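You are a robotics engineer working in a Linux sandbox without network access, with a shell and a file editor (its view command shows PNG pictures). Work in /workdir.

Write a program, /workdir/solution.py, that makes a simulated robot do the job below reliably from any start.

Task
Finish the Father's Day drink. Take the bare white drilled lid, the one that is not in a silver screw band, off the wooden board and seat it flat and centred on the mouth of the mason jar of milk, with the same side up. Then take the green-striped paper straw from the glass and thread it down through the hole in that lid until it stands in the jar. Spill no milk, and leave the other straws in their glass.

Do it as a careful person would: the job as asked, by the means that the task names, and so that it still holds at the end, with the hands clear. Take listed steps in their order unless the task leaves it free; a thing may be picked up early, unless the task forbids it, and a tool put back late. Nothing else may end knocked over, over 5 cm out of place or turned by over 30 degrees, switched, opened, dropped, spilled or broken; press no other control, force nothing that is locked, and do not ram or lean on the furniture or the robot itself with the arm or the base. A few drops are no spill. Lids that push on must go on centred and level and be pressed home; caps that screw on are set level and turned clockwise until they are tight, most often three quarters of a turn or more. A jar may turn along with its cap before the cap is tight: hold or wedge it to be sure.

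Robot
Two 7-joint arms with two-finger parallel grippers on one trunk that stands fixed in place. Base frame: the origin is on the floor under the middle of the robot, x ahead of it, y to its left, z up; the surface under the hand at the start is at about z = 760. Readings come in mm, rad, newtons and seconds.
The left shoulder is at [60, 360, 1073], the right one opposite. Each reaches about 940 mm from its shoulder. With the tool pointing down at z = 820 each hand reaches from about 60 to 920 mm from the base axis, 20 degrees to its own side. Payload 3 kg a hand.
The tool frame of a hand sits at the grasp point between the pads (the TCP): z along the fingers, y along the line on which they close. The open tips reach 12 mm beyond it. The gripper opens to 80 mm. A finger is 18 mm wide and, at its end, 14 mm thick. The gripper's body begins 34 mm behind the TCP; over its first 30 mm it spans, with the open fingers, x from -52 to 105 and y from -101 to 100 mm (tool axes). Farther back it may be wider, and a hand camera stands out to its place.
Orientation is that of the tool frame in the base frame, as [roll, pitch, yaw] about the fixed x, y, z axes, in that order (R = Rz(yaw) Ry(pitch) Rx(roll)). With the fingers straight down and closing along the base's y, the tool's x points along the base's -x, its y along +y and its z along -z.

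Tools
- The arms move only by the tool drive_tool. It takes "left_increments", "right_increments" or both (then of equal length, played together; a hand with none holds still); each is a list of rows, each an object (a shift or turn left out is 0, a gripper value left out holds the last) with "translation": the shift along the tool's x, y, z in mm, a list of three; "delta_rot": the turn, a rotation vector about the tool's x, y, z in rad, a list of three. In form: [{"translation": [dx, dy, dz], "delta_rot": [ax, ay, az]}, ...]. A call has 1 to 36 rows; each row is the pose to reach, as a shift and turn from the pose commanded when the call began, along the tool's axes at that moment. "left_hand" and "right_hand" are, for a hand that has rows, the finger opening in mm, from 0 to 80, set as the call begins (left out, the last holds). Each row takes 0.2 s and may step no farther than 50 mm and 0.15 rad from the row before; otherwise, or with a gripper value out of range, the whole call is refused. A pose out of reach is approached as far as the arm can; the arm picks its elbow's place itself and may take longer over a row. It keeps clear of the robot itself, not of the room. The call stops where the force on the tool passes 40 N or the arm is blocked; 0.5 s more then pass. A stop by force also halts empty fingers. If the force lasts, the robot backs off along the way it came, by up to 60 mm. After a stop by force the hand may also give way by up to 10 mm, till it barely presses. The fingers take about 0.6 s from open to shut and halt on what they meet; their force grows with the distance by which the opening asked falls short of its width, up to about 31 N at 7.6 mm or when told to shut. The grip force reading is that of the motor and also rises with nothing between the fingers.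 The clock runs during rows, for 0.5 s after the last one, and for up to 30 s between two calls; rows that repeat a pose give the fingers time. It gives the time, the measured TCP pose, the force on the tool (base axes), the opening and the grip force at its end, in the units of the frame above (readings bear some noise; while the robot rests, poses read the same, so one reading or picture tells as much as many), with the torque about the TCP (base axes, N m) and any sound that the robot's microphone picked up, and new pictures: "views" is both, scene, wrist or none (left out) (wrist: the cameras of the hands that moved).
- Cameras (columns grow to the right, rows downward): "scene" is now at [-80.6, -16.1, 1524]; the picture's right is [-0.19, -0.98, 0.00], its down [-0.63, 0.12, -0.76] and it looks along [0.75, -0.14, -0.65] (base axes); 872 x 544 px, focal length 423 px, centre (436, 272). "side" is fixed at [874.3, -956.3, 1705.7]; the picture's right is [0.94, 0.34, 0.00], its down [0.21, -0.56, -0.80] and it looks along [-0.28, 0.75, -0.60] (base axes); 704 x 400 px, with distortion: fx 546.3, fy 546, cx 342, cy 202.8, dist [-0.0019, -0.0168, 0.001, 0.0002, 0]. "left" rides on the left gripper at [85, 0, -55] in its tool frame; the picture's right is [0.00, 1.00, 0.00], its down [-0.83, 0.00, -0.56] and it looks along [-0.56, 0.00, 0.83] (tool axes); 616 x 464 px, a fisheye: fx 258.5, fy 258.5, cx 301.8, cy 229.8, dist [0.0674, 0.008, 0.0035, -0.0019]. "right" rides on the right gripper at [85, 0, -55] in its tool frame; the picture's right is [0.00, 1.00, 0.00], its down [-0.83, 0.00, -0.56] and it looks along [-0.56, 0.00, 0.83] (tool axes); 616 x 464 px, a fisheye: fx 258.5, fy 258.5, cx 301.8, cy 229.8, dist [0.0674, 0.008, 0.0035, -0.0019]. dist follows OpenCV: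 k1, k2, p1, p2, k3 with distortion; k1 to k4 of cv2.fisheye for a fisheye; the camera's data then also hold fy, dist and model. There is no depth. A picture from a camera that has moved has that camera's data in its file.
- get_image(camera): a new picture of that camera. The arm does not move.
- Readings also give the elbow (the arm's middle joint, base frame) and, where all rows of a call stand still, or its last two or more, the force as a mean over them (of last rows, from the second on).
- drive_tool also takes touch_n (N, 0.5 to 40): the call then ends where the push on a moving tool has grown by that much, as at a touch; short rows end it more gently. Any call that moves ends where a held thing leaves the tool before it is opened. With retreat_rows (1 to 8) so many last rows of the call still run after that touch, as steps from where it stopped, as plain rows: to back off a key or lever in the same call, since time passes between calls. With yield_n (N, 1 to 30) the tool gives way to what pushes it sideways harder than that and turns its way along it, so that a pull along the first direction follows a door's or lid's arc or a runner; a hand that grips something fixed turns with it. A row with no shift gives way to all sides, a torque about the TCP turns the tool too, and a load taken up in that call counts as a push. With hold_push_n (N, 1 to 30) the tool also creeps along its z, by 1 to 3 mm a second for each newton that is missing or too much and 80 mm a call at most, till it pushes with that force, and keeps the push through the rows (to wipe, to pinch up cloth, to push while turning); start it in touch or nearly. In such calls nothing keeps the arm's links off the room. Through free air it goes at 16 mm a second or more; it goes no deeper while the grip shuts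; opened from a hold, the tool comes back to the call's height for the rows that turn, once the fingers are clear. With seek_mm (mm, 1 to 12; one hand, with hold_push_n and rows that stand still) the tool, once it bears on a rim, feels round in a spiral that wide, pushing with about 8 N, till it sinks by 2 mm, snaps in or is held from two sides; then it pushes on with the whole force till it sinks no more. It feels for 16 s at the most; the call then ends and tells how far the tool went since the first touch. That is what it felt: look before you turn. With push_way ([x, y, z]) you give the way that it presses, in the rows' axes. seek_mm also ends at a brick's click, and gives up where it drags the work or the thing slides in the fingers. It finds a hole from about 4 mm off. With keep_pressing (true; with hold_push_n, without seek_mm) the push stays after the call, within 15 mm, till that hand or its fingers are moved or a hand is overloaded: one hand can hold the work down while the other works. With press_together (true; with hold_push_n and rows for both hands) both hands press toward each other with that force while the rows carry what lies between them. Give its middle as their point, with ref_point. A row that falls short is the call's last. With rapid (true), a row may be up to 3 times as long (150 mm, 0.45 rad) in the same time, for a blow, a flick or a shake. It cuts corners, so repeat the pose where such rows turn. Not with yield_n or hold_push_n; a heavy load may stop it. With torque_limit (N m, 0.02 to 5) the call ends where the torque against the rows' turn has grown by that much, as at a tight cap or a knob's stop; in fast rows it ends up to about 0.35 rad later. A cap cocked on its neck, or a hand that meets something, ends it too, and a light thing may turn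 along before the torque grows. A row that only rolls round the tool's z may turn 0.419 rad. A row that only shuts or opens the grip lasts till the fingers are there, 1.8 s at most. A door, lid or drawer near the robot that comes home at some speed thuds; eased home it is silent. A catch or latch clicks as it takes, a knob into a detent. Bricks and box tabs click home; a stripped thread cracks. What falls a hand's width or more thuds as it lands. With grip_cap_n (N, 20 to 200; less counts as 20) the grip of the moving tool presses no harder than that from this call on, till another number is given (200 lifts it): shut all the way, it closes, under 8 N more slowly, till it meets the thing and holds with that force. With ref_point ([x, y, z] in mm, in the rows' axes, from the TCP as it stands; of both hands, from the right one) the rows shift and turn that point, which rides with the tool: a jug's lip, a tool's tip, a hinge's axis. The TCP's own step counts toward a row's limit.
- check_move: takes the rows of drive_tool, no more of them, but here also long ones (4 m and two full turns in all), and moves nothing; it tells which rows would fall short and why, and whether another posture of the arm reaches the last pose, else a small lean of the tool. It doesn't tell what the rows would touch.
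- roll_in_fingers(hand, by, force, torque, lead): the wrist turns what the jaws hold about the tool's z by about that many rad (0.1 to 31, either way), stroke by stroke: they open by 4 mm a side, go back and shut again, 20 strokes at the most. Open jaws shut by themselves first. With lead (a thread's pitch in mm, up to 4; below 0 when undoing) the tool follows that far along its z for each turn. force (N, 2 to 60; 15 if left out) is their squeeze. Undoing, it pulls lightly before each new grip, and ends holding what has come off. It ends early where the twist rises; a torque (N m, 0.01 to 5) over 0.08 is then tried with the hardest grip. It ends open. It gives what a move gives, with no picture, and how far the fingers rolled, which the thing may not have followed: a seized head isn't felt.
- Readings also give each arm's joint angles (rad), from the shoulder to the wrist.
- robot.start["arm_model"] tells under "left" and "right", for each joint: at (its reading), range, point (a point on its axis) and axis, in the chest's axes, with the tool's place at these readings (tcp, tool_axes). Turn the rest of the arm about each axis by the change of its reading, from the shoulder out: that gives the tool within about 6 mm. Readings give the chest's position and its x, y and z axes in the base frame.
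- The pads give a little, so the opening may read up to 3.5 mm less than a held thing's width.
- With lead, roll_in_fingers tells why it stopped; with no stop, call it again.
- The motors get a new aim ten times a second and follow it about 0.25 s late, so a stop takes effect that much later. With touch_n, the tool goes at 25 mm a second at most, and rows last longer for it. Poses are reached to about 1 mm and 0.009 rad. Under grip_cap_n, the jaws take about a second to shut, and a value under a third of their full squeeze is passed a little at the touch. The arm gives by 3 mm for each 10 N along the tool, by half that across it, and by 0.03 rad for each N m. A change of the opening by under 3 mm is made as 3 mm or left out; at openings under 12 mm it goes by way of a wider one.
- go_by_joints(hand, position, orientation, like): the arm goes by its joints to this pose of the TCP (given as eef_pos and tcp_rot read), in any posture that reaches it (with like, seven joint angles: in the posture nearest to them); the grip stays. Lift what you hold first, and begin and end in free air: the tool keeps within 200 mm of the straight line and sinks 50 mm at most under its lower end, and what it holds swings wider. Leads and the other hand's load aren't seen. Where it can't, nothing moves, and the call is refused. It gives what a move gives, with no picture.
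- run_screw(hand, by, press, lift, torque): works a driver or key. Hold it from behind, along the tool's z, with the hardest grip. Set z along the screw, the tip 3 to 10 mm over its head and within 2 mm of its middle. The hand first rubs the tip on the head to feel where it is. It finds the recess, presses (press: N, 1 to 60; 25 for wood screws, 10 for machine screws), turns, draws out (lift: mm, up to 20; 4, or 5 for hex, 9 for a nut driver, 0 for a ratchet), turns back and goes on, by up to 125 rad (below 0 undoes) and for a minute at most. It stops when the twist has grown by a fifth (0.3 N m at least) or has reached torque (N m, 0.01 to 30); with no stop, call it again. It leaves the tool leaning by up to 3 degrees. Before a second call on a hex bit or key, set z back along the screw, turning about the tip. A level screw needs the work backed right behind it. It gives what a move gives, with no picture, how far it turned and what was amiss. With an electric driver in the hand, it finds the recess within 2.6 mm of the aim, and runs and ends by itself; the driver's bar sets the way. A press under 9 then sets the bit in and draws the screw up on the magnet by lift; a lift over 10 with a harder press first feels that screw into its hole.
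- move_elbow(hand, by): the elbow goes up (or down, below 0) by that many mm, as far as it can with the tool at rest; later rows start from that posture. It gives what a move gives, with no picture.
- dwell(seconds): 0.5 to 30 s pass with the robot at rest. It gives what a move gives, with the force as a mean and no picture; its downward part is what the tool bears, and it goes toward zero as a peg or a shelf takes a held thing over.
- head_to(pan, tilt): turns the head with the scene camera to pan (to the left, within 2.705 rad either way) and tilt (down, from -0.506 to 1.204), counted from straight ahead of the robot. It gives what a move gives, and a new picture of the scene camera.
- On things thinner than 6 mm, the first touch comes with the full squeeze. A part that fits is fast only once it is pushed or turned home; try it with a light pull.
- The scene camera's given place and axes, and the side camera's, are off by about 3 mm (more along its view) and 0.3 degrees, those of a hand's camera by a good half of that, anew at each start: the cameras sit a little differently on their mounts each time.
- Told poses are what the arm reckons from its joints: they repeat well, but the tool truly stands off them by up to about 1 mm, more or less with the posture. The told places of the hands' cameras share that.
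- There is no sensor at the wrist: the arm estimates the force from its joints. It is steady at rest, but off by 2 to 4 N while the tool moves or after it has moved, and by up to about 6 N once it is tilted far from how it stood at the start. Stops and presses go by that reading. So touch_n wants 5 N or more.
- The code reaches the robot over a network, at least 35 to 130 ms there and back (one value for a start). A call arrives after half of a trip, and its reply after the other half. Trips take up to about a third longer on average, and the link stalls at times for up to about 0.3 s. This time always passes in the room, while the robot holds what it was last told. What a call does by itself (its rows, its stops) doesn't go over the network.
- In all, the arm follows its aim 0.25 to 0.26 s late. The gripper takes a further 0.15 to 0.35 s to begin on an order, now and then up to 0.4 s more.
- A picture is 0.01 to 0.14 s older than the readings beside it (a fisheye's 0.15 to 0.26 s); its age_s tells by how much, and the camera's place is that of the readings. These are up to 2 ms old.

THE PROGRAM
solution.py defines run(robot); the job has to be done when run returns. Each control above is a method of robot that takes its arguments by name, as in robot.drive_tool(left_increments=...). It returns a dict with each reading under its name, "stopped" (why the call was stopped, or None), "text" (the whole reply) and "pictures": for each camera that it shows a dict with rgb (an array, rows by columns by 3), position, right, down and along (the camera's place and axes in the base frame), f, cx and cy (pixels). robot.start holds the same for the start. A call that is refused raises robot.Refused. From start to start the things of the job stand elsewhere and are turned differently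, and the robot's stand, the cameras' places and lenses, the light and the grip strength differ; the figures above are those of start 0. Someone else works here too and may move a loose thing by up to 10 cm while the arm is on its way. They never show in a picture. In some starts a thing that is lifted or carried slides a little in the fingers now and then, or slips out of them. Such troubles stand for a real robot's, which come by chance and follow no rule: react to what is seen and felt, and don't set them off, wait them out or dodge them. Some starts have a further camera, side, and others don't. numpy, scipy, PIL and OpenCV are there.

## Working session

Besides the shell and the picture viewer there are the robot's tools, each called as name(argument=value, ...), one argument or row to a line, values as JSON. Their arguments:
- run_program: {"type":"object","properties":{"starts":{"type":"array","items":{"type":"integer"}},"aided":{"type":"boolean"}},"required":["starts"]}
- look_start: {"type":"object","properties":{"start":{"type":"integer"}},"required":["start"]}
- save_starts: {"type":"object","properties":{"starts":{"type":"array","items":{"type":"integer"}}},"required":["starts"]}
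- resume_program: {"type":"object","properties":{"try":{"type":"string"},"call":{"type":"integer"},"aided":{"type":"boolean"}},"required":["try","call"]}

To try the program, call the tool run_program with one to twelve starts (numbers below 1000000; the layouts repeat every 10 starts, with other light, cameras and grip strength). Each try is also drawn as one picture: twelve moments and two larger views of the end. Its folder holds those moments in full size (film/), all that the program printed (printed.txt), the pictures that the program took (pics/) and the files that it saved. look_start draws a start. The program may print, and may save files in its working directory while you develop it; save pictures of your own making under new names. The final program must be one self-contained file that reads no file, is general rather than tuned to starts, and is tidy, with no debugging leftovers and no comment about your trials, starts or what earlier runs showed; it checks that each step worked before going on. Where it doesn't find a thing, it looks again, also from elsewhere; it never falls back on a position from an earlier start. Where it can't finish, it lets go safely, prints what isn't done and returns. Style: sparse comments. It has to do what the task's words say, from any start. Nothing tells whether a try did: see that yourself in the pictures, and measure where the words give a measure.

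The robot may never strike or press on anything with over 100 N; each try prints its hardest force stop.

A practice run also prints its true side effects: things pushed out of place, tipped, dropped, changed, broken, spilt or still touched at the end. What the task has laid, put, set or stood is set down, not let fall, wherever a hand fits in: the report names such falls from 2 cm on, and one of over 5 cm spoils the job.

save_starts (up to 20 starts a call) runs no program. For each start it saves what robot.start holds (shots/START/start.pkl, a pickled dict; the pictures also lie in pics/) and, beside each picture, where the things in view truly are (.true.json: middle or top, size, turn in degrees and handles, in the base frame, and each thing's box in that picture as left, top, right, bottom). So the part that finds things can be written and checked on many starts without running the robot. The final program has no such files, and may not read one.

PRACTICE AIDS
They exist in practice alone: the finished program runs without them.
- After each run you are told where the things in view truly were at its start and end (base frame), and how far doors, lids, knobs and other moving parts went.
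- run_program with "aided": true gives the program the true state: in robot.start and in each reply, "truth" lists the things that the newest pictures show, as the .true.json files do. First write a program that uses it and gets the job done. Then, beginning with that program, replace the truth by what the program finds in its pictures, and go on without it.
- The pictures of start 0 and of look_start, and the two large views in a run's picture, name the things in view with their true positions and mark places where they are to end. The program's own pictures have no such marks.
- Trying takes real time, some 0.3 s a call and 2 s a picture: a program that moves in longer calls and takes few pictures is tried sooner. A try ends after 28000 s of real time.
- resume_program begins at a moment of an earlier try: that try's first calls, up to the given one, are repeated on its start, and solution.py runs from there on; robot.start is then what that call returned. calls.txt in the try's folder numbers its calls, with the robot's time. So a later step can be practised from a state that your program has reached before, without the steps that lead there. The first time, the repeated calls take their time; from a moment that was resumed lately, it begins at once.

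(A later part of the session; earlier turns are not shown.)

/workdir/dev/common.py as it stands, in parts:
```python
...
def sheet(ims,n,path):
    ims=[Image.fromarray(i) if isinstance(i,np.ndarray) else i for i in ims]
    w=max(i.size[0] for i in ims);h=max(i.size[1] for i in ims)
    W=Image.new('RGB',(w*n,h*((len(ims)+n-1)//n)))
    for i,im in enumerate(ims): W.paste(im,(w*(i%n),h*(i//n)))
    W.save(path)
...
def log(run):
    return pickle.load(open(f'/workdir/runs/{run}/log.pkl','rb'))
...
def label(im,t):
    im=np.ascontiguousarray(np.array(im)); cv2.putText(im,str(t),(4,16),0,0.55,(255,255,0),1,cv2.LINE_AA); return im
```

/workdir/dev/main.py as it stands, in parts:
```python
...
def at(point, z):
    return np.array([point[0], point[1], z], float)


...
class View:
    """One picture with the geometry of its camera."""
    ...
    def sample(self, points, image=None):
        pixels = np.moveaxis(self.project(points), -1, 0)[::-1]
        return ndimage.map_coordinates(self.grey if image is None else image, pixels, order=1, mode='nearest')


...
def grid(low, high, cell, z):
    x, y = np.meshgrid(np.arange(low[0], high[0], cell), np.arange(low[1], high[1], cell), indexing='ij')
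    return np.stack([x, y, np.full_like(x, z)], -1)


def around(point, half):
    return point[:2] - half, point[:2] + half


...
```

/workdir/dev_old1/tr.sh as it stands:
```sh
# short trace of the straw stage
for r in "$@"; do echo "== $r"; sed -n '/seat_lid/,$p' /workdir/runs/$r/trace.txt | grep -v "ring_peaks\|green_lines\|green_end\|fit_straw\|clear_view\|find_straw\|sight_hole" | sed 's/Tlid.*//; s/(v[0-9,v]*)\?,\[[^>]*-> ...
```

```bash
cd /workdir; cat dev/c_straw.py; cat dev/z_dbg.py dev/x6.py dev/build.sh dev/tr.sh dev/common.py
```

```text
def standing(axis):
    return axis[2] < -0.8


def green_lines(views, area):
    """The upper end and direction of the long things that are green in all views, the longest first."""
    cell, ground = 4.0, grid(*area, 4.0, TABLE)
    points = ground[:, :, None] + np.arange(0, 230, cell)[:, None] * UP
    green = np.ones(points.shape[:3], bool)
    for view in views:
        mask = cv2.dilate(cv2.GaussianBlur(view.green, (0, 0), 0.7), np.ones((7, 7), np.uint8))
        mask[[0, -1]] = mask[:, [0, -1]] = 0
        green[green] = view.sample(points[green], mask) > 0.05
    labels, count = ndimage.label(ndimage.binary_dilation(green, iterations=2))
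    lines = []
    for label in range(1, count + 1):
        cloud = points[green & (labels == label)]
        if len(cloud) > 30:
            middle = cloud.mean(0)
            axis = np.linalg.svd(cloud - middle, full_matrices=False)[2][0]
            axis *= -np.sign(axis[2]) or 1
            steps = (cloud - middle) @ axis
            seen = np.ptp(steps) * max(np.linalg.norm(np.cross(axis, unit(middle - view.eye))) for view in views)
            lines.append((seen, middle + steps.min() * axis, axis))
    return [(end, axis) for seen, end, axis in sorted(lines, key=lambda line: -line[0]) if seen > 55]


def stripes(view, point, axis, steps, across):
    """The green in a strip that faces the camera, with rows along a line; and the strip's sideways direction."""
    side = unit(np.cross(axis, point - view.eye))
    return view.sample(point + steps[:, None, None] * axis + across[:, None] * side, view.green), side


def fit_straw(views, point, axis, first, last):
    """Moves a line onto the middle of the straw, using its stretch from first to last; None if it is not there."""
    steps = np.arange(first, last, 1.0)
    for half in (14, 8, 6, 5):
        across = np.arange(-half, half + 0.1, 0.25)
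        plane = np.linalg.svd(axis[None])[2][1:]
        rows, values = [0.02 * np.diag([1, 1, 50, 50])], [np.zeros(4)]
        for view in views:
            strip, side = stripes(view, point, axis, steps, across)
            outline = np.minimum(ndimage.maximum_filter1d(strip, int(STRIPE_PITCH) + 1, axis=0) / 0.7, 1)
            width = 0.25 * outline.sum(1)
            seen = ndimage.binary_erosion((width > 2.5) & (width < 11), iterations=8)
            if seen.sum() < 20:
                continue
            normal = plane @ side
            rows.append(np.hstack([np.tile(normal, (seen.sum(), 1)), steps[seen, None] * normal]))
            values.append(outline[seen] @ across / outline[seen].sum(1))
        if len(rows) - 1 < min(len(views), 2):
            return None
        step = np.linalg.lstsq(np.vstack(rows), np.concatenate(values), rcond=None)[0]
        point, axis = point + step[:2] @ plane, unit(axis + step[2:] @ plane)
    return point, axis


def green_end(view, point, axis, inside):
    """Where the stripes stop along the axis; up to 8 mm short of the end if the last stripe faces away."""
    steps = inside + np.arange(0, 260, 0.5)
    strip, _ = stripes(view, point, axis, steps, np.arange(-3, 3.1, 0.5))
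    marked = np.concatenate([[inside], steps[strip.max(1) > 0.3], [np.inf]])
    return marked[np.argmax(np.diff(marked) > STRIPE_PITCH)]


def stripe_pattern(view, point, axis):
    strip, _ = stripes(view, point, axis, np.arange(10, 90, 0.25), np.arange(-2, 2.1, 0.5))
    return strip.mean(1)


def pattern_shift(before, after):
    """How far the stripes have slid along the axis, within half a pitch."""
    match = cv2.matchTemplate(after[None], before[None, 40:-40], cv2.TM_CCOEFF_NORMED)[0]
    return 0.25 * (match.argmax() - 40) if match.max() > 0.6 else np.inf


# ---------------- debug layer ----------------
import pickle, sys, time, traceback
np.set_printoptions(precision=1, suppress=True, linewidth=200)
LOG, ST, LINES, SEEN = [], {}, [""], {}
def say(*a, loud=False):
    s = '%6.1f ' % ST.get('t', 0) + ' '.join(str(x) for x in a); LINES.append(s)
    if loud: print(s)
def fmt(x):
    if isinstance(x, Hand): return x.side
    if isinstance(x, View): return 'v%d' % x.n
    if isinstance(x, np.ndarray): return np.array2string(x, precision=3 if np.abs(x).max() <= 1.01 else 1) if x.size <= 4 else 'A'
    if isinstance(x, (float, np.floating)): return '%.2f' % x
    if isinstance(x, (list, tuple)): return '(' + ','.join(fmt(y) for y in x) + ')'
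    if callable(x): return getattr(x, '__name__', '?')
    if type(x).__name__.endswith('Step'): return ''
    if hasattr(x, '__dict__'): return '<' + ','.join(fmt(v) for v in x.__dict__.values()) + '>'
    return str(x)
def traced(f, name, args=True):
    def g(*a, **k):
        r = f(*a, **k); say(name, fmt(list(a)) if args else '', '->', fmt(r), TRUTH(name)); return r
    g.__name__ = name
    return g
def TRUTH(name):
    out = ''
    for key, n in (('lid', 'drilled jar lid'), ('jar', 'mason jar'), ('straw', 'paper straw')):
        if key in name and n in SEEN: out += ' T%s=%s/%s' % (key, SEEN[n]['centre'], SEEN[n]['tilt'])
    return out
class Spy:
    def __init__(self, robot):
        self.r = robot; self.Refused = robot.Refused; self.start = robot.start; self.note(robot.start)
    def note(self, reply):
        ST.update(reply)
        for t in reversed(reply.get('truth') or []): SEEN[t['name']] = t
        if reply.get('stopped'): say('STOP', reply['stopped'][:70])
    def __getattr__(self, k):
        def f(**kw):
            reply = getattr(self.r, k)(**kw); self.note(reply); ST['calls'] = ST.get('calls', 0) + 1; return reply
        return f
_vi = View.__init__
def _view(self, picture):
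    _vi(self, picture); self.n = len(LOG); f = sys._getframe(1); names = []
    while f and len(names) < 4: names.append(f.f_code.co_name); f = f.f_back
    tag = [n for n in names if n not in ('look', 'g', '<listcomp>', '_view')][0]
    LOG.append(dict(tag=tag, pic=picture, truth=ST.get('truth'), st={k: v for k, v in ST.items() if k not in ('pictures', 'truth', 'text', 'arm_model')}))
View.__init__ = _view
_tr = Hand.travel
def _travel(self, legs, opening=None, **o):
    ok = _tr(self, legs, opening, **o)
    if not ok: say('  short', self.side, fmt(legs[-1][0]), 'at', fmt(self.pos), 'F', ST[self.side + '_ft_force'], 'call', ST.get('calls'))
    return ok
Hand.travel = _travel
for _n in 'ring_peaks concentric jar_shift green_lines fit_straw pattern_shift green_end fit_lid seal_shows'.split():
    if _n in globals(): globals()[_n] = traced(globals()[_n], _n, _n not in ('ring_peaks',))
for _c in (LidStep, StrawStep):
    for _n in [n for n, f in vars(_c).items() if type(f).__name__ == 'function' and n not in ('__init__', 'hand_for', 'overviews', 'search', 'upright', 'share_work', 'grasp_yaw', 'other', 'way_down', 'grasp_pose')]:
        setattr(_c, _n, traced(getattr(_c, _n), _n + ':'))
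Hand.put_back = traced(Hand.put_back, 'put_back')
_gr = Hand.grip
def _grip(self, opening, rows=2):
    _gr(self, opening, rows)
    if opening < 10: LINES[-1] += ' (%.1f %.1f)' % (self.opening, self.squeeze)
Hand.grip = _grip
_run = run
def run(robot):
    t0 = time.time()
    try: _run(Spy(robot))
    except Exception: print(traceback.format_exc()[-900:])
    finally:
        pickle.dump(LOG, open('log.pkl', 'wb')); open('trace.txt', 'w').write('\n'.join(LINES) + '\n')
        print('t=%.0f pics=%d real=%.0f' % (ST['t'], len(LOG), time.time() - t0))

def run(robot):
    hands = L, R = Hand(robot, 'left'), Hand(robot, 'right')
    S = LidStep(robot, hands)
    S.find_jar(); lid = S.find_lid()
    spots = [at((470, 30), 762), at((560, 10), 762), at((480, 20), 762), at((540, 0), 762)]
    for k, spot in enumerate(spots[:3]):
        hand = hands[k % 2] if k else L
        S.other(hand).park()
        g = S.pick_lid(hand, lid, 0); S.overview = None
        if g: S.turn_over(hand, S.other(hand), spot, g[0])
        print(k, hand.side, g and g[1], 't', ST['t'], 'J', ST['left_joint angles'], ST['right_joint angles'])
        lid = S.find_lid(); print('   ', lid, SEEN['drilled jar lid']['centre'], SEEN['drilled jar lid']['tilt'])
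    S.overview = None
    print(S.run(), SEEN['drilled jar lid'])
cd /workdir; cat dev/a_*.py dev/b_*.py $(ls dev/c_*.py 2>/dev/null) dev/d_*.py > dev/main.py
if [ "$1" = final ]; then cp dev/main.py solution.py; else cat dev/main.py $1 dev/z_dbg.py > solution.py; fi
python3 -c "import ast;ast.parse(open('/workdir/solution.py').read())"; wc -l dev/main.py
# short trace
for r in "$@"; do echo "== $r"; cat /workdir/runs/$r/trace.txt | grep -v "ring_peaks\|green_lines\|green_end\|fit_straw\|clear_view\|find_straw\|sight_hole\|concentric\|STOP\|put_back" | sed 's/(,\?(\?v[0-9,v]*)\?,\[[^>]*->/->/; s/  */ /g' | cut -c1-150; done
import pickle, json, glob, numpy as np, cv2
from PIL import Image
def load(s):
    d=pickle.load(open(f'/workdir/shots/{s}/start.pkl','rb'))
    T={}
    for f in glob.glob(f'/workdir/shots/{s}/pics/*.true.json'):
        for t in json.load(open(f))['things']: T[t['name']]=t
    return d,T
def project(p,P):
    P=np.asarray(P,float); d=P-p['position']
    x,y,z=d@p['right'],d@p['down'],d@p['along']
    if p.get('model')=='fisheye':
        r=np.hypot(x,y); th=np.arctan2(r,z); k=p['dist']; t2=th*th
        td=th*(1+t2*(k[0]+t2*(k[1]+t2*(k[2]+t2*k[3])))); s=td/np.maximum(r,1e-9)
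        return np.stack([p['cx']+p['f']*x*s,p['cy']+p['fy']*y*s],-1)
    x=x/z;y=y/z
    if 'dist' in p:
        k1,k2,p1,p2,k3=p['dist']; r2=x*x+y*y; g=1+r2*(k1+r2*(k2+r2*k3))
        x,y=x*g+2*p1*x*y+p2*(r2+2*x*x), y*g+p1*(r2+2*y*y)+2*p2*x*y
    return np.stack([p['cx']+p['f']*x,p['cy']+p.get('fy',p['f'])*y],-1)
def crop(im,c,h,scale):
    c=np.round(c).astype(int)
    I=Image.fromarray(im).crop((c[0]-h,c[1]-h,c[0]+h,c[1]+h))
    return I.resize((int(2*h*scale),)*2,Image.BICUBIC)
def sheet(ims,n,path):
    ims=[Image.fromarray(i) if isinstance(i,np.ndarray) else i for i in ims]
    w=max(i.size[0] for i in ims);h=max(i.size[1] for i in ims)
    W=Image.new('RGB',(w*n,h*((len(ims)+n-1)//n)))
    for i,im in enumerate(ims): W.paste(im,(w*(i%n),h*(i//n)))
    W.save(path)
def pic(f):
    p=json.load(open(f.replace('.png','.json')))
    for k in ('position','right','down','along','dist'):
        if k in p: p[k]=np.array(p[k],float)
    p['rgb']=np.array(Image.open(f).convert('RGB'))
    return p
def log(run):
    return pickle.load(open(f'/workdir/runs/{run}/log.pkl','rb'))
def tagged(L,tag):
    return [e for e in L if e['tag']==tag]
def tru(e,name):
    T=[t for t in (e['truth'] or []) if t['name']==name]
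    return np.array(T[0]['centre'],float) if T else None
def label(im,t):
    im=np.ascontiguousarray(np.array(im)); cv2.putText(im,str(t),(4,16),0,0.55,(255,255,0),1,cv2.LINE_AA); return im
```

```bash
cd /workdir; ls runs | tail -8; bash dev/tr.sh 049_start25 | head -80; grep -n "STOP" runs/049_start25/trace.txt | head -20
```

```text
046_start45
046_start46
046_start49
047_start44
048_start44
049_start21
049_start25
049_start46
== 049_start25

 11.8 pinpoint: (,left,[511.5 -83.5 868. ],jar_from_above) -> [512.8 -80.4 868. ] 
 14.8 find_jar: () -> None Tjar=[512.0, -81.0, 821.0]/0
 28.8 pinpoint: (,left,[601.5 170. 795. ],lid_from_above) -> [600.9 170.8 795. ] 
 28.8 find_lid: () -> [600.9 170.8 795. ] Tlid=[600.0, 170.0, 795.0]/0
 45.3 short left [600.9 170.8 800. ] at [601.3 170.4 805.6] F [-1.3, -0.8, 0.0] call 18
 48.1 seal_shows -> False 
 48.1 pick_lid: (,left,[600.9 170.8 795. ],0) -> ([-0.5 0. 10. ],False) Tlid=[601.0, 170.0, 795.0]/0
 83.2 short right [470. 30. 766.] at [470.4 30.8 804.7] F [-0.4, 0.3, 2.7] call 30
 92.2 turn_over: (,left,right,[470. 30. 762.],[-0.5 0. 10. ]) -> None 
 110.4 pinpoint: (,left,[469.5 29. 762. ],lid_from_above) -> [470.5 30.8 762. ] 
 110.4 find_lid: () -> [470.5 30.8 762. ] Tlid=[469.0, 30.0, 762.0]/180
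 131.6 short right [470.5 30.8 778. ] at [471.5 30.1 804.9] F [0.2, -1.1, 1.1] call 52
 131.6 pick_lid: (,right,[470.5 30.8 762. ],0) -> None Tlid=[469.0, 30.0, 762.0]/180
 151.2 pinpoint: (,left,[468. 29. 762.],lid_from_above) -> [470.4 31.2 762. ] 
 151.2 find_lid: () -> [470.4 31.2 762. ] Tlid=[469.0, 30.0, 762.0]/180
 165.8 short left [470.4 31.2 778. ] at [471.3 30.6 805.6] F [-1.2, -2.3, 0.7] call 68
 165.8 pick_lid: (,left,[470.4 31.2 762. ],0) -> None Tlid=[469.0, 30.0, 762.0]/180
 186.4 pinpoint: (,left,[469.5 29. 762. ],lid_from_above) -> [470.4 30.9 762. ] 
 186.4 find_lid: () -> [470.4 30.9 762. ] Tlid=[469.0, 30.0, 762.0]/180
 205.5 pinpoint: (,left,[513. -82. 868.],jar_from_above) -> [512.6 -80.3 868. ] 
 208.6 find_jar: () -> None Tjar=[512.0, -81.0, 821.0]/0
 222.4 pinpoint: (,left,[469.5 29. 762. ],lid_from_above) -> [470.7 31.1 762. ] 
 222.4 find_lid: () -> [470.7 31.1 762. ] Tlid=[469.0, 30.0, 762.0]/180
 236.9 short left [470.7 31.1 778. ] at [471.3 31.1 805.4] F [-0.8, -1.2, 2.2] call 101
 236.9 pick_lid: (,left,[470.7 31.1 762. ],0) -> None Tlid=[469.0, 30.0, 762.0]/180
 259.9 pinpoint: (,left,[469.5 29. 762. ],lid_from_above) -> [470.3 30.5 762. ] 
 259.9 find_lid: () -> [470.3 30.5 762. ] Tlid=[469.0, 30.0, 762.0]/180
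 275.5 short left [470.3 30.5 778. ] at [470.2 30.6 805.3] F [-0.1, 1.1, 1.5] call 119
 275.5 pick_lid: (,left,[470.3 30.5 762. ],1) -> None Tlid=[469.0, 30.0, 762.0]/180
 297.2 pinpoint: (,left,[469.5 29. 762. ],lid_from_above) -> [470.4 31.2 762. ] 
 297.2 find_lid: () -> [470.4 31.2 762. ] Tlid=[469.0, 30.0, 762.0]/180
 311.7 short left [470.4 31.2 778. ] at [470.7 31.5 805.3] F [-1.3, 0.3, 1.4] call 137
 311.7 pick_lid: (,left,[470.4 31.2 762. ],2) -> None Tlid=[469.0, 30.0, 762.0]/180
 334.6 pinpoint: (,left,[469.5 29. 762. ],lid_from_above) -> [470.6 31.2 762. ] 
 334.6 find_lid: () -> [470.6 31.2 762. ] Tlid=[469.0, 30.0, 762.0]/180
 350.4 short left [470.6 31.2 778. ] at [470.6 31.5 805.3] F [-0.8, -0.5, -0.5] call 155
 350.4 pick_lid: (,left,[470.6 31.2 762. ],3) -> None Tlid=[469.0, 30.0, 762.0]/180
 372.2 pinpoint: (,left,[469.5 29. 762. ],lid_from_above) -> [470.4 31.1 762. ] 
 372.2 find_lid: () -> [470.4 31.1 762. ] Tlid=[469.0, 30.0, 762.0]/180
 386.8 short left [470.4 31.1 778. ] at [470.9 30.5 805.5] F [-0.4, -0.7, 0.5] call 173
 386.8 pick_lid: (,left,[470.4 31.1 762. ],4) -> None Tlid=[469.0, 30.0, 762.0]/180
 411.1 pinpoint: (,left,[468. 29. 762.],lid_from_above) -> [470.4 31.2 762. ] 
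 411.1 find_lid: () -> [470.4 31.2 762. ] Tlid=[469.0, 30.0, 762.0]/180
 426.9 short left [470.4 31.2 778. ] at [470.9 30.9 805.2] F [-0.2, 0.1, 2.0] call 191
 426.9 pick_lid: (,left,[470.4 31.2 762. ],5) -> None Tlid=[469.0, 30.0, 762.0]/180
 448.7 pinpoint: (,left,[469.5 29. 762. ],lid_from_above) -> [470.3 30.9 762. ] 
 448.7 find_lid: () -> [470.3 30.9 762. ] Tlid=[469.0, 30.0, 762.0]/180
 463.3 short left [470.3 30.9 778. ] at [470.2 30.7 805.1] F [-1.9, -1.6, 3.0] call 209
 463.3 pick_lid: (,left,[470.3 30.9 762. ],6) -> None Tlid=[469.0, 30.0, 762.0]/180
 487.0 pinpoint: (,left,[469.5 29. 762. ],lid_from_above) -> [470.2 31.3 762. ] 
 487.0 find_lid: () -> [470.2 31.3 762. ] Tlid=[469.0, 30.0, 762.0]/180
 502.8 short left [470.2 31.3 778. ] at [470.9 31.5 805.1] F [-0.3, -0.6, 1.3] call 227
 502.8 pick_lid: (,left,[470.2 31.3 762. ],7) -> None Tlid=[469.0, 30.0, 762.0]/180
 524.3 pinpoint: (,left,[469.5 29. 762. ],lid_from_above) -> [470.3 31.1 762. ] 
 524.3 find_lid: () -> [470.3 31.1 762. ] Tlid=[469.0, 30.0, 762.0]/180
 538.9 short left [470.3 31.1 778. ] at [470.3 30.9 805. ] F [0.4, -0.6, 0.6] call 245
 538.9 pick_lid: (,left,[470.3 31.1 762. ],8) -> None Tlid=[469.0, 30.0, 762.0]/180
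 562.4 pinpoint: (,left,[469.5 29. 762. ],lid_from_above) -> [470.6 31. 762. ] 
 562.4 find_lid: () -> [470.6 31. 762. ] Tlid=[469.0, 30.0, 762.0]/180
 578.1 short left [470.6 31. 778. ] at [470.6 31.4 805.2] F [-0.2, -1.4, 1.1] call 263
 578.1 pick_lid: (,left,[470.6 31. 762. ],9) -> None Tlid=[469.0, 30.0, 762.0]/180
 599.8 pinpoint: (,left,[469.5 29. 762. ],lid_from_above) -> [470.3 30.9 762. ] 
 599.8 find_lid: () -> [470.3 30.9 762. ] Tlid=[469.0, 30.0, 762.0]/180
 614.4 short left [470.3 30.9 778. ] at [470.6 30.9 805.2] F [0.2, -0.7, -0.1] call 281
 614.4 pick_lid: (,left,[470.3 30.9 762. ],10) -> None Tlid=[469.0, 30.0, 762.0]/180
 636.9 pinpoint: (,left,[469.5 29. 762. ],lid_from_above) -> [470.3 31. 762. ] 
 636.9 find_lid: () -> [470.3 31. 762. ] Tlid=[469.0, 30.0, 762.0]/180
 652.7 short left [470.3 31. 778. ] at [469.6 30.9 805.1] F [-0.4, -0.4, -1.2] call 299
 652.7 pick_lid: (,left,[470.3 31. 762. ],11) -> None Tlid=[469.0, 30.0, 762.0]/180
20:  45.3 STOP stopped in row 10 (left hand): the force on the tool changed by as muc
24:  83.2 STOP stopped in row 25 (right hand): the force on the tool changed by as mu
38: 131.6 STOP stopped in row 2 (right hand): the force on the tool changed by as muc
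51: 165.8 STOP stopped in row 3 (left hand): the force on the tool changed by as much
81: 236.9 STOP stopped in row 2 (left hand): the force on the tool changed by as much
94: 275.5 STOP stopped in row 2 (left hand): the force on the tool changed by as much
107: 311.7 STOP stopped in row 2 (left hand): the force on the tool changed by as much
120: 350.4 STOP stopped in row 3 (left hand): the force on the tool changed by as much
133: 386.8 STOP stopped in row 2 (left hand): the force on the tool changed by as much
146: 426.9 STOP stopped in row 3 (left hand): the force on the tool changed by as much
159: 463.3 STOP stopped in row 3 (left hand): the force on the tool changed by as much
172: 502.8 STOP stopped in row 3 (left hand): the force on the tool changed by as much
185: 538.9 STOP stopped in row 3 (left hand): the force on the tool changed by as much
198: 578.1 STOP stopped in row 2 (left hand): the force on the tool changed by as much
211: 614.4 STOP stopped in row 3 (left hand): the force on the tool changed by as much
224: 652.7 STOP stopped in row 2 (left hand): the force on the tool passed its limit a
```

```bash
cd /workdir; ls runs/049_start25; cat runs/049_start25/printed.txt | head -30
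```

```text
calls.txt
film
film.png
log.pkl
pics
printed.txt
solution.py
trace.txt
0 left False t 92.2 J [-0.257, -0.583, 0.08, 2.452, 0.045, 1.271, -0.206] [-0.126, -0.586, -0.026, 2.457, -0.019, 1.264, -0.143]
    [470.5  30.8 762. ] [469.0, 30.0, 762.0] 180
1 right None t 131.6 J [-0.262, -0.583, 0.086, 2.454, 0.049, 1.271, -0.204] [0.255, 0.569, 0.478, 2.126, -0.503, 0.553, 1.892]
    [470.4  31.2 762. ] [469.0, 30.0, 762.0] 180
2 left None t 165.8 J [0.183, 0.475, 0.449, 2.272, -0.452, 0.476, -0.576] [-0.164, -0.579, 0.002, 2.454, 0.002, 1.267, -0.162]
    [470.4  30.9 762. ] [469.0, 30.0, 762.0] 180
Traceback (most recent call last):
  File "solution.py", line 947, in run
    try: _run(Spy(robot))
         ~~~~^^^^^^^^^^^^
  File "solution.py", line 879, in run
    print(S.run(), SEEN['drilled jar lid'])
          ~~~~~^^
  File "solution.py", line 901, in g
    r = f(*a, **k); say(name, fmt(list(a)) if args else '', '->', fmt(r), TRUTH(name)); return r
  File "solution.py", line 586, in run
    raise Failed('the lid would not sit centred on the jar')
<run_path>.Failed: the lid would not sit centred on the jar

t=655 pics=101 real=1150
```

```bash
cd /workdir/dev; cat > e19.py <<'E'
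from common import *
L=log('049_start25')
print([(i,e['tag']) for i,e in enumerate(L)][:30])
ims=[label(L[i]['pic']['rgb'],i) for i in (11,13,14,15)]
sheet(ims,2,'/workdir/pics/a.png')
for t in L[0]['truth']: print(t)
E
python3 e19.py
```

```text
[(0, '__init__'), (1, '__init__'), (2, '__init__'), (3, 'pinpoint'), (4, 'pinpoint'), (5, 'find_jar'), (6, 'pinpoint'), (7, 'pinpoint'), (8, 'pick_lid'), (9, 'overviews'), (10, 'overviews'), (11, 'overviews'), (12, 'pinpoint'), (13, 'pinpoint'), (14, 'pick_lid'), (15, 'overviews'), (16, 'overviews'), (17, 'overviews'), (18, 'pinpoint'), (19, 'pinpoint'), (20, 'pick_lid'), (21, 'overviews'), (22, 'overviews'), (23, 'overviews'), (24, 'pinpoint'), (25, 'pinpoint'), (26, 'overviews'), (27, 'overviews'), (28, 'overviews'), (29, 'pinpoint')]
{'name': 'drilled jar lid', 'centre': [600.0, 170.0, 795.0], 'size': [68.0, 68.0, 4.0], 'yaw': -90.0, 'tilt': 0, 'foot_top_z': [793.0, 797.0]}
{'name': 'mason jar', 'centre': [512.0, -81.0, 821.0], 'size': [76.0, 76.0, 122.0], 'yaw': 7.0, 'tilt': 0, 'foot_top_z': [760.0, 882.0]}
{'name': 'paper straw', 'centre': [902.0, -226.0, 858.0], 'size': [6.0, 6.0, 197.0], 'yaw': -156.0, 'tilt': 25, 'foot_top_z': [768.0, 949.0]}
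{'name': 'bottle cap', 'centre': [560.0, -430.0, 977.0], 'size': [45.0, 45.0, 17.0], 'yaw': -105.0, 'tilt': 0, 'foot_top_z': [968.0, 985.0]}
{'name': 'original almond milk bottle', 'centre': [560.0, -430.0, 871.0], 'size': [86.0, 86.0, 222.0], 'yaw': -105.0, 'tilt': 0, 'foot_top_z': [760.0, 982.0]}
{'name': 'clippers handle', 'centre': [713.0, -200.0, 765.0], 'moves': 'turns', 'axis': [0.0, 0.0, -1.0], 'pivot': [755.0, -170.0, 765.0], 'now': 20.0, 'shut_open': [0.0, 20.0]}
{'name': 'centre punch', 'centre': [716.0, -348.0, 765.0], 'size': [102.0, 10.0, 11.0], 'yaw': -15.0, 'tilt': 30, 'foot_top_z': [758.0, 772.0]}
{'name': 'wire clippers', 'centre': [749.0, -211.0, 765.0], 'size': [129.0, 33.0, 13.0], 'yaw': 70.0, 'tilt': 0, 'foot_top_z': [759.0, 772.0]}
{'name': 'screw band', 'centre': [703.0, 83.0, 801.0], 'size': [72.0, 72.0, 16.0], 'yaw': -15.0, 'tilt': 180, 'foot_top_z': [793.0, 808.0]}
{'name': 'pilot-holed jar lid', 'centre': [703.0, 83.0, 796.0], 'size': [68.0, 68.0, 4.0], 'yaw': -15.0, 'tilt': 180, 'foot_top_z': [794.0, 798.0]}
{'name': 'pine backing board', 'centre': [641.0, 240.0, 776.0], 'size': [410.0, 268.0, 33.0], 'yaw': -90.0, 'tilt': 0, 'foot_top_z': [760.0, 793.0]}
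{'name': 'paper straw', 'centre': [903.0, -193.0, 859.0], 'size': [6.0, 6.0, 197.0], 'yaw': 110.0, 'tilt': 24, 'foot_top_z': [768.0, 950.0]}
{'name': 'paper straw', 'centre': [937.0, -227.0, 859.0], 'size': [6.0, 6.0, 197.0], 'yaw': -70.0, 'tilt': 24, 'foot_top_z': [768.0, 950.0]}
{'name': 'paper straw', 'centre': [938.0, -194.0, 858.0], 'size': [6.0, 6.0, 197.0], 'yaw': 24.0, 'tilt': 25, 'foot_top_z': [768.0, 949.0]}
```

View /workdir/pics/a.png

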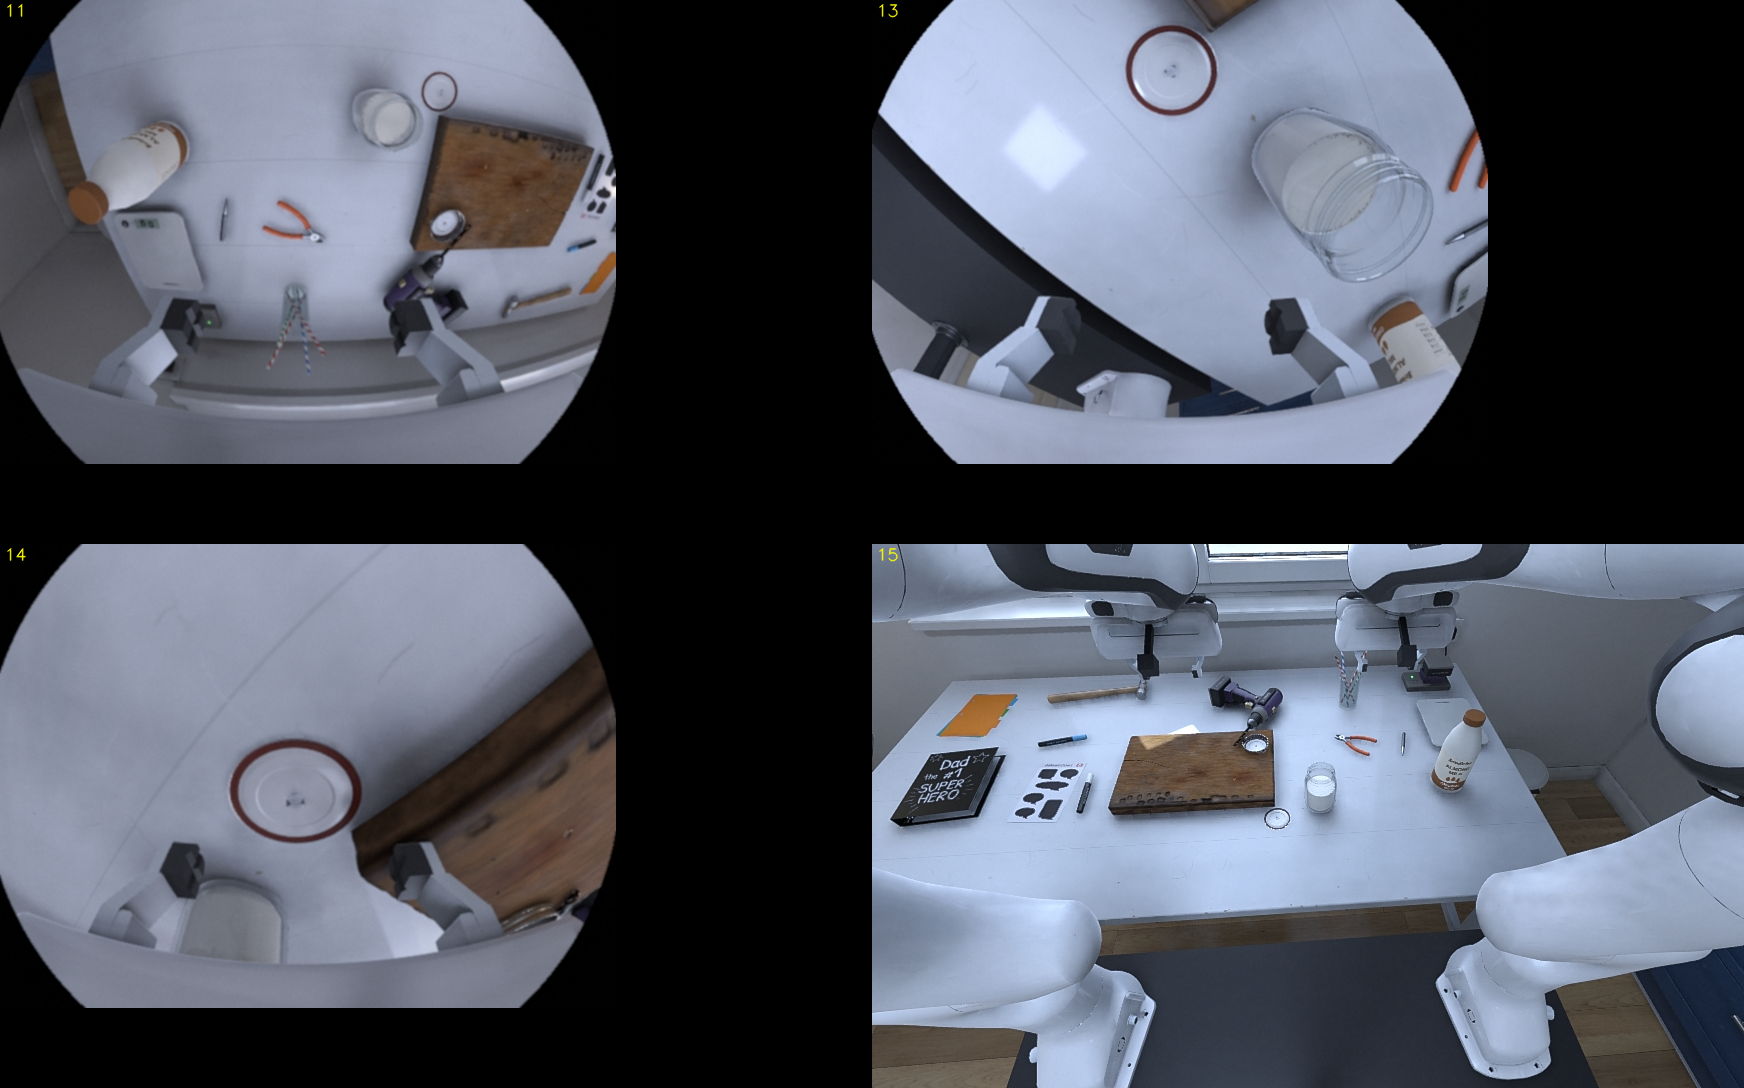

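```bash
cd /workdir; grep -v "STOP\|put_back" runs/049_start21/trace.txt | sed 's/  */ /g' | cut -c1-170 | head -90; cat runs/049_start21/printed.txt | head -12
```

```text
 0.0 ring_peaks -> ((0.86,[ 606. -235. 879.])) 
 7.6 ring_peaks -> ((0.97,[ 607. -232. 868.])) 
 7.6 concentric (v3,[ 607. -232. 868.],24,34) -> ([ 606.7 -232. 868. ],0.40) 
 13.5 ring_peaks -> ((0.96,[ 601.7 -232. 868. ])) 
 13.5 concentric (v4,[ 601.7 -232. 868. ],24,34) -> ([ 601.8 -232.4 868. ],0.40) 
 13.5 pinpoint: (,right,[ 606. -235. 868.],jar_from_above) -> [ 604.3 -232.2 868. ] 
 15.6 ring_peaks -> ((0.87,[ 600.8 -234.2 879. ])) 
 15.6 find_jar: () -> None Tjar=[604.0, -231.0, 821.0]/0
 15.6 ring_peaks -> ((0.88,[652.5 224. 795. ]),(0.68,[757.5 138.5 795. ])) 
 15.6 ring_peaks -> ((0.56,[685.5 236. 762. ]),(0.42,[769.5 134. 762. ])) 
 15.6 ring_peaks -> ((0.30,[696. 143. 882.]),(0.28,[568.5 195.5 882. ])) 
 25.1 ring_peaks -> ((1.38,[647.5 222. 795. ])) 
 25.1 concentric (v6,[647.5 222. 795. ],3.00,5.50,3.00) -> ([647. 222. 795.],0.93) 
 31.6 ring_peaks -> ((1.41,[649. 220. 795.])) 
 31.6 concentric (v7,[649. 220. 795.],3.00,5.50,3.00) -> ([648.7 220. 795. ],0.94) 
 31.6 pinpoint: (,left,[652.5 224. 795. ],lid_from_above) -> [647.9 221. 795. ] 
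 31.6 find_lid: () -> [647.9 221. 795. ] Tlid=[650.0, 220.0, 795.0]/0
 42.9 ring_peaks -> ((1.24,[649.4 221. 795. ])) 
 47.5 short left [647.9 221. 800. ] at [647.8 220.7 805.6] F [0.3, -0.4, 0.5] call 20
 50.2 seal_shows (v8,[649.4 221. 795. ]) -> False 
 50.2 pick_lid: (,left,[647.9 221. 795. ],0) -> ([-0.9 0. 10. ],False) Tlid=[649.0, 220.0, 795.0]/0
 87.0 short right [470. 30. 766.] at [470.8 30.9 772.2] F [-1.3, 1.4, -0.8] call 32
 95.5 turn_over: (,left,right,[470. 30. 762.],[-0.9 0. 10. ]) -> None 
 99.5 ring_peaks -> ((0.64,[757.5 138.5 795. ]),(0.38,[ 598.5 -370. 795. ])) 
 99.5 ring_peaks -> ((0.81,[472.5 32. 762. ]),(0.42,[772.5 131. 762. ])) 
 99.5 ring_peaks -> ((0.30,[847.5 185. 882. ]),(0.30,[ 582. -227.5 882. ])) 
 108.3 ring_peaks -> ((1.05,[475.5 33. 762. ])) 
 108.3 concentric (v12,[475.5 33. 762. ],3.00,5.50,3.00) -> ([475. 31.6 762. ],0.38) 
 115.0 ring_peaks -> ((1.04,[471. 30.6 762. ])) 
 115.0 concentric (v13,[471. 30.6 762. ],3.00,5.50,3.00) -> ([470.8 28.7 762. ],0.40) 
 115.0 pinpoint: (,right,[472.5 32. 762. ],lid_from_above) -> [472.9 30.1 762. ] 
 115.0 find_lid: () -> [472.9 30.1 762. ] Tlid=[472.0, 31.0, 768.0]/179
 128.2 ring_peaks -> ((1.12,[472.9 28.6 762. ])) 
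 132.8 short right [472.9 30.1 767. ] at [473. 30.4 772.3] F [-0.5, 0.3, 0.4] call 53
 135.5 seal_shows (v14,[472.9 28.6 762. ]) -> True 
 135.5 pick_lid: (,right,[472.9 30.1 762. ],0) -> ([-0.1 0. 10. ],True) Tlid=[472.0, 30.0, 762.0]/180
 175.3 short left [560. 10. 766.] at [560. 10.2 772.2] F [1.7, 0.2, 1.3] call 65
 183.8 turn_over: (,right,left,[560. 10. 762.],[-0.1 0. 10. ]) -> None 
 188.6 ring_peaks -> ((0.70,[757.5 138.5 795. ]),(0.38,[ 598.5 -370. 795. ])) 
 188.6 ring_peaks -> ((0.69,[556.5 15.5 762. ]),(0.42,[771. 131. 762.])) 
 188.6 ring_peaks -> ((0.30,[ 582. -227.5 882. ]),(0.29,[846. 185. 882.])) 
 196.6 ring_peaks -> ((0.98,[752.5 135.5 795. ])) 
 196.6 concentric (v18,[752.5 135.5 795. ],3.00,5.50,3.00) -> ([751.1 135.7 795. ],0.32) 
 203.1 ring_peaks -> ((1.00,[754.1 132.7 795. ])) 
 203.1 concentric (v19,[754.1 132.7 795. ],3.00,5.50,3.00) -> ([752.9 132.6 795. ],0.31) 
 203.1 pinpoint: (,left,[757.5 138.5 795. ],lid_from_above) -> [752. 134.2 795. ] 
 203.1 find_lid: () -> [752. 134.2 795. ] Tlid=[561.0, 12.0, 762.0]/0
 214.3 ring_peaks -> ((0.92,[753.5 134.2 795. ])) 
 218.9 short left [752. 134.2 800. ] at [753. 134.8 805.7] F [-0.6, -1.6, 1.5] call 86
 221.7 seal_shows (v20,[753.5 134.2 795. ]) -> True 
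 221.7 pick_lid: (,left,[752. 134.2 795. ],0) -> ([-0. 0. 10.],True) Tlid=[561.0, 12.0, 762.0]/0
 260.0 short right [480. 20. 766.] at [481.1 20. 780.6] F [-1.5, -1.3, 1.0] call 98
 268.6 turn_over: (,left,right,[480. 20. 762.],[-0. 0. 10.]) -> None 
 272.7 ring_peaks -> ((0.44,[474. 27.5 795. ]),(0.38,[ 598.5 -370. 795. ])) 
 272.7 ring_peaks -> ((0.70,[477. 21.5 762. ]),(0.67,[565.5 14. 762. ])) 
 272.7 ring_peaks -> ((0.33,[471. 78.5 882. ]),(0.30,[ 582. -227.5 882. ])) 
 281.6 ring_peaks -> ((0.88,[481. 16.5 762. ])) 
 281.6 concentric (v24,[481. 16.5 762. ],3.00,5.50,3.00) -> ([480.1 18. 762. ],0.32) 
 288.3 ring_peaks -> ((0.86,[477.1 14. 762. ])) 
 288.3 concentric (v25,[477.1 14. 762. ],3.00,5.50,3.00) -> ([475.4 17.3 762. ],0.20) 
 288.3 pinpoint: (,right,[477. 21.5 762. ],lid_from_above) -> None 
 294.8 ring_peaks -> ((1.10,[563.5 11. 762. ])) 
 294.8 concentric (v26,[563.5 11. 762. ],3.00,5.50,3.00) -> ([563.9 11.2 762. ],0.78) 
 301.5 ring_peaks -> ((1.00,[559.9 9.2 762. ])) 
 301.5 concentric (v27,[559.9 9.2 762. ],3.00,5.50,3.00) -> ([559.8 9.2 762. ],0.63) 
 301.5 pinpoint: (,right,[565.5 14. 762. ],lid_from_above) -> [561.8 10.2 762. ] 
 301.5 find_lid: () -> [561.8 10.2 762. ] Tlid=[562.0, 12.0, 762.0]/0
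 306.6 ring_peaks -> ((0.83,[ 606. -235. 879.])) 
 313.6 ring_peaks -> ((0.96,[ 607. -232. 868.])) 
 313.6 concentric (v31,[ 607. -232. 868.],24,34) -> ([ 606.5 -232. 868. ],0.40) 
 319.4 ring_peaks -> ((0.96,[ 602.5 -233. 868. ])) 
 319.4 concentric (v32,[ 602.5 -233. 868. ],24,34) -> ([ 602. -232.3 868. ],0.40) 
 319.4 pinpoint: (,right,[ 606. -235. 868.],jar_from_above) -> [ 604.3 -232.2 868. ] 
 321.5 ring_peaks -> ((0.87,[ 599.3 -234.2 879. ])) 
 321.5 find_jar: () -> None Tjar=[604.0, -231.0, 821.0]/0
 321.5 ring_peaks -> ((0.44,[474. 27.5 795. ]),(0.37,[ 598.5 -370. 795. ])) 
 321.5 ring_peaks -> ((0.70,[477. 21.5 762. ]),(0.65,[558. 15.5 762. ])) 
 321.5 ring_peaks -> ((0.33,[471. 78.5 882. ]),(0.30,[846. 185. 882.])) 
 330.3 ring_peaks -> ((0.84,[482. 16.5 762. ])) 
 330.3 concentric (v34,[482. 16.5 762. ],3.00,5.50,3.00) -> ([479.5 21.9 762. ],0.41) 
 337.0 ring_peaks -> ((0.84,[477.5 12.9 762. ])) 
 337.0 concentric (v35,[477.5 12.9 762. ],3.00,5.50,3.00) -> ([478.4 11.7 762. ],0.26) 
 337.0 pinpoint: (,right,[477. 21.5 762. ],lid_from_above) -> None 
 343.5 ring_peaks -> ((1.11,[564. 11.5 762. ])) 
 343.5 concentric (v36,[564. 11.5 762. ],3.00,5.50,3.00) -> ([564. 11.2 762. ],0.83) 
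 350.1 ring_peaks -> ((1.08,[560. 9.2 762. ])) 
 350.1 concentric (v37,[560. 9.2 762. ],3.00,5.50,3.00) -> ([560.1 9.3 762. ],0.76) 
 350.1 pinpoint: (,right,[558. 15.5 762. ],lid_from_above) -> [562. 10.2 762. ] 
 350.1 find_lid: () -> [562. 10.2 762. ] Tlid=[562.0, 12.0, 762.0]/0
0 left False t 95.5 J [-0.148, -0.581, -0.01, 2.454, -0.005, 1.267, -0.154] [-0.017, -0.585, -0.119, 2.452, -0.07, 1.272, -0.094]
    [472.9  30.1 762. ] [472.0, 31.0, 768.0] 179
1 right True t 183.8 J [-0.143, -0.579, -0.016, 2.452, -0.009, 1.274, -0.154] [-0.033, -0.588, -0.105, 2.457, -0.065, 1.267, -0.099]
    [752.  134.2 795. ] [561.0, 12.0, 762.0] 0
2 left True t 268.6 J [-0.148, -0.579, -0.01, 2.452, -0.007, 1.271, -0.152] [-0.014, -0.585, -0.122, 2.452, -0.068, 1.269, -0.096]
    [561.8  10.2 762. ] [562.0, 12.0, 762.0] 0
[ 605.4 -231.8  882. ] {'name': 'drilled jar lid', 'centre': [605.0, -230.0, 882.0], 'size': [68.0, 68.0, 4.0], 'yaw': 166.0, 'tilt': 0, 'foot_top_z': [880.0, 884.0]}
t=392 pics=42 real=787
```

```bash
cd /workdir; bash dev/tr.sh 049_start46 | head -70; cat runs/049_start46/printed.txt | head -12
```

```text
== 049_start46

 11.0 pinpoint: (,left,[493.5 -92.5 868. ],jar_from_above) -> [493.9 -92.9 868. ] 
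 13.9 find_jar: () -> None Tjar=[495.0, -94.0, 821.0]/0
 27.5 pinpoint: (,left,[597. 222.5 795. ],lid_from_above) -> [598.9 221.3 795. ] 
 27.5 find_lid: () -> [598.9 221.3 795. ] Tlid=[600.0, 220.0, 795.0]/0
 43.0 short left [598.9 221.3 800. ] at [599.1 221.3 805.5] F [-0.1, 0.8, 1.6] call 18
 45.9 seal_shows -> False 
 45.9 pick_lid: (,left,[598.9 221.3 795. ],0) -> ([ 0. 0. 10.],False) Tlid=[600.0, 220.0, 795.0]/0
 84.6 short right [470. 30. 766.] at [470. 29.3 772.7] F [0.3, 0.1, -0.3] call 31
 93.3 turn_over: (,left,right,[470. 30. 762.],[ 0. 0. 10.]) -> None 
 111.0 pinpoint: (,left,[466.5 30.5 762. ],lid_from_above) -> [469.4 30.8 762. ] 
 111.0 find_lid: () -> [469.4 30.8 762. ] Tlid=[470.0, 29.0, 762.0]/180
 130.6 pick_lid: (,right,[469.4 30.8 762. ],0) -> None Tlid=[567.0, 24.0, 762.0]/180
 150.5 pinpoint: (,left,[562.5 26. 762. ],lid_from_above) -> [566. 25.8 762. ] 
 150.5 find_lid: () -> [566. 25.8 762. ] Tlid=[567.0, 24.0, 762.0]/180
 168.6 short left [566. 25.8 767. ] at [566.2 25.6 772.2] F [0.5, -0.1, 1.7] call 69
 171.4 seal_shows -> True 
 171.4 pick_lid: (,left,[566. 25.8 762. ],0) -> ([ 0.2 0. 10. ],True) Tlid=[566.0, 24.0, 762.0]/180
 173.8 short left [ 500. 10. 1110.2] at [ 557. 23.4 1040.5] F [-0.2, -0.2, 0.4] call 72
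 184.2 turn_over: (,left,right,[480. 20. 762.],[ 0.2 0. 10. ]) -> None 
 203.4 pinpoint: (,left,[595.5 20. 762. ],lid_from_above) -> [596.7 22.7 762. ] 
 203.4 find_lid: () -> [596.7 22.7 762. ] Tlid=[598.0, 21.0, 762.0]/180
 221.7 pinpoint: (,left,[492. -95.5 868. ],jar_from_above) -> [494.3 -92.7 868. ] 
 224.6 find_jar: () -> None Tjar=[495.0, -94.0, 821.0]/0
 239.3 pinpoint: (,left,[595.5 21.5 762. ],lid_from_above) -> [596.7 22.5 762. ] 
 239.3 find_lid: () -> [596.7 22.5 762. ] Tlid=[598.0, 21.0, 762.0]/180
 256.8 short left [596.7 22.5 767. ] at [597.1 22.5 772.4] F [-1.0, -0.5, 1.6] call 114
 259.9 seal_shows -> True 
 259.9 pick_lid: (,left,[596.7 22.5 762. ],0) -> ([-0.1 0. 10. ],True) Tlid=[597.0, 23.0, 762.0]/180
 261.8 short left [ 500. 10. 1109.9] at [596.6 23.8 994.3] F [-0.1, -0.1, 0.5] call 117
 272.8 turn_over: (,left,right,[596.7 22.5 762. ],[-0.1 0. 10. ]) -> None 
 272.8 advance: (,left,[596.7 22.5 762. ],[-0.1 0. 10. ],True) -> False 
 293.4 pinpoint: (,left,[583.5 26. 762. ],lid_from_above) -> [586.7 24.3 762. ] 
 293.4 find_lid: () -> [586.7 24.3 762. ] Tlid=[597.0, 23.0, 762.0]/180
 310.7 short left [586.7 24.3 767. ] at [586.8 24.7 772.3] F [0.2, 0.4, 1.8] call 142
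 313.4 seal_shows -> True 
 313.4 pick_lid: (,left,[586.7 24.3 762. ],0) -> ([-0.1 0. 10. ],True) Tlid=[587.0, 20.0, 762.0]/180
 356.8 short right [586.7 24.3 766. ] at [587. 24. 772.6] F [0.5, 0.6, -0.7] call 156
 367.5 turn_over: (,left,right,[586.7 24.3 762. ],[-0.1 0. 10. ]) -> None 
 367.5 advance: (,left,[586.7 24.3 762. ],[-0.1 0. 10. ],True) -> False 
 388.4 pinpoint: (,left,[711. 132.5 795. ],lid_from_above) -> [703.5 135.5 795. ] 
 388.4 find_lid: () -> [703.5 135.5 795. ] Tlid=[593.0, 24.0, 762.0]/0
 404.8 short left [703.5 135.5 800. ] at [704. 135.2 805.3] F [0.0, 0.8, 0.5] call 181
 407.5 seal_shows -> True 
 407.5 pick_lid: (,left,[703.5 135.5 795. ],0) -> ([-0.5 0. 10. ],True) Tlid=[593.0, 24.0, 762.0]/0
 407.5 advance: (,left,[703.5 135.5 795. ],[-0.5 0. 10. ],True) -> False 
 416.7 short left [666.1 106.7 766. ] at [666.3 106.3 805.5] F [-0.6, 0.5, 2.0] call 185
 441.5 pinpoint: (,left,[591. 27.5 762. ],lid_from_above) -> [591.8 25.5 762. ] 
 441.5 find_lid: () -> [591.8 25.5 762. ] Tlid=[593.0, 24.0, 762.0]/0
 458.9 short left [591.8 25.5 767. ] at [592.5 25.7 772.1] F [-0.9, 0.5, 0.6] call 206
 461.8 seal_shows -> False 
 461.8 pick_lid: (,left,[591.8 25.5 762. ],0) -> ([-0. 0. 10.],False) Tlid=[592.0, 24.0, 762.0]/0
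 464.6 jar_shift -> 1.12 Tjar=[495.0, -94.0, 821.0]/0
 466.4 short left [494.5 -92.9 886. ] at [494.5 -93.4 894.1] F [-0.1, 0.2, 2.0] call 211
 469.0 seat_lid: (,left,[-0. 0. 10.]) -> True Tlid=[495.0, -95.0, 882.0]/0
 469.0 advance: (,left,[591.8 25.5 762. ],[-0. 0. 10.],False) -> True 
 479.2 pinpoint: (,left,[494.3 -92.7 882. ],lid_from_above) -> [493.6 -93.7 882. ] 
 479.2 run: () -> [493.6 -93.7 882. ] 
0 left False t 93.3 J [-0.007, -0.59, -0.131, 2.457, -0.073, 1.267, -0.094] [-0.035, -0.583, -0.103, 2.452, -0.065, 1.271, -0.103]
    [469.4  30.8 762. ] [470.0, 29.0, 762.0] 180
1 right None t 130.6 J [-0.01, -0.586, -0.124, 2.454, -0.075, 1.269, -0.094] [0.33, 0.543, 0.408, 2.133, -0.41, 0.541, 1.829]
    [566.   25.8 762. ] [567.0, 24.0, 762.0] 180
2 left True t 184.2 J [-0.007, -0.586, -0.127, 2.454, -0.075, 1.269, -0.094] [-0.051, -0.585, -0.093, 2.454, -0.052, 1.269, -0.112]
    [596.7  22.7 762. ] [598.0, 21.0, 762.0] 180
[493.6 -93.7 882. ] {'name': 'drilled jar lid', 'centre': [495.0, -95.0, 882.0], 'size': [68.0, 68.0, 4.0], 'yaw': 105.0, 'tilt': 0, 'foot_top_z': [880.0, 884.0]}
t=479 pics=58 real=890
```

```bash
cd /workdir/dev; cat > e19.py <<'E'
from common import *
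from main import *
ims=[]
def plan(e,c,half=55,cell=0.4):
    v=View(e['pic']); P=grid(*around(c,half),cell,c[2])
    return np.stack([v.sample(P,e['pic']['rgb'][...,k].astype(np.float32)) for k in range(3)],-1).astype(np.uint8)
L=log('049_start21')
for i,c in [(6,(647,222,795)),(12,(475,31.6,762)),(18,(751.1,135.7,795)),(19,(752.9,132.6,795)),(24,(480,18,762)),(26,(564,11,762))]:
    ims.append(label(plan(L[i],np.array(c,float)),i))
L=log('049_start46')
for i,e in enumerate(L):
    if e['tag']=='pinpoint':
        c=at(e['pic']['position'],e['pic']['position'][2]-205)
        if c[2]<800 and len(ims)<18 and i>20: ims.append(label(plan(e,c),i))
sheet(ims,6,'/workdir/pics/a.png')
E
python3 e19.py
```

```text
(no output)
```

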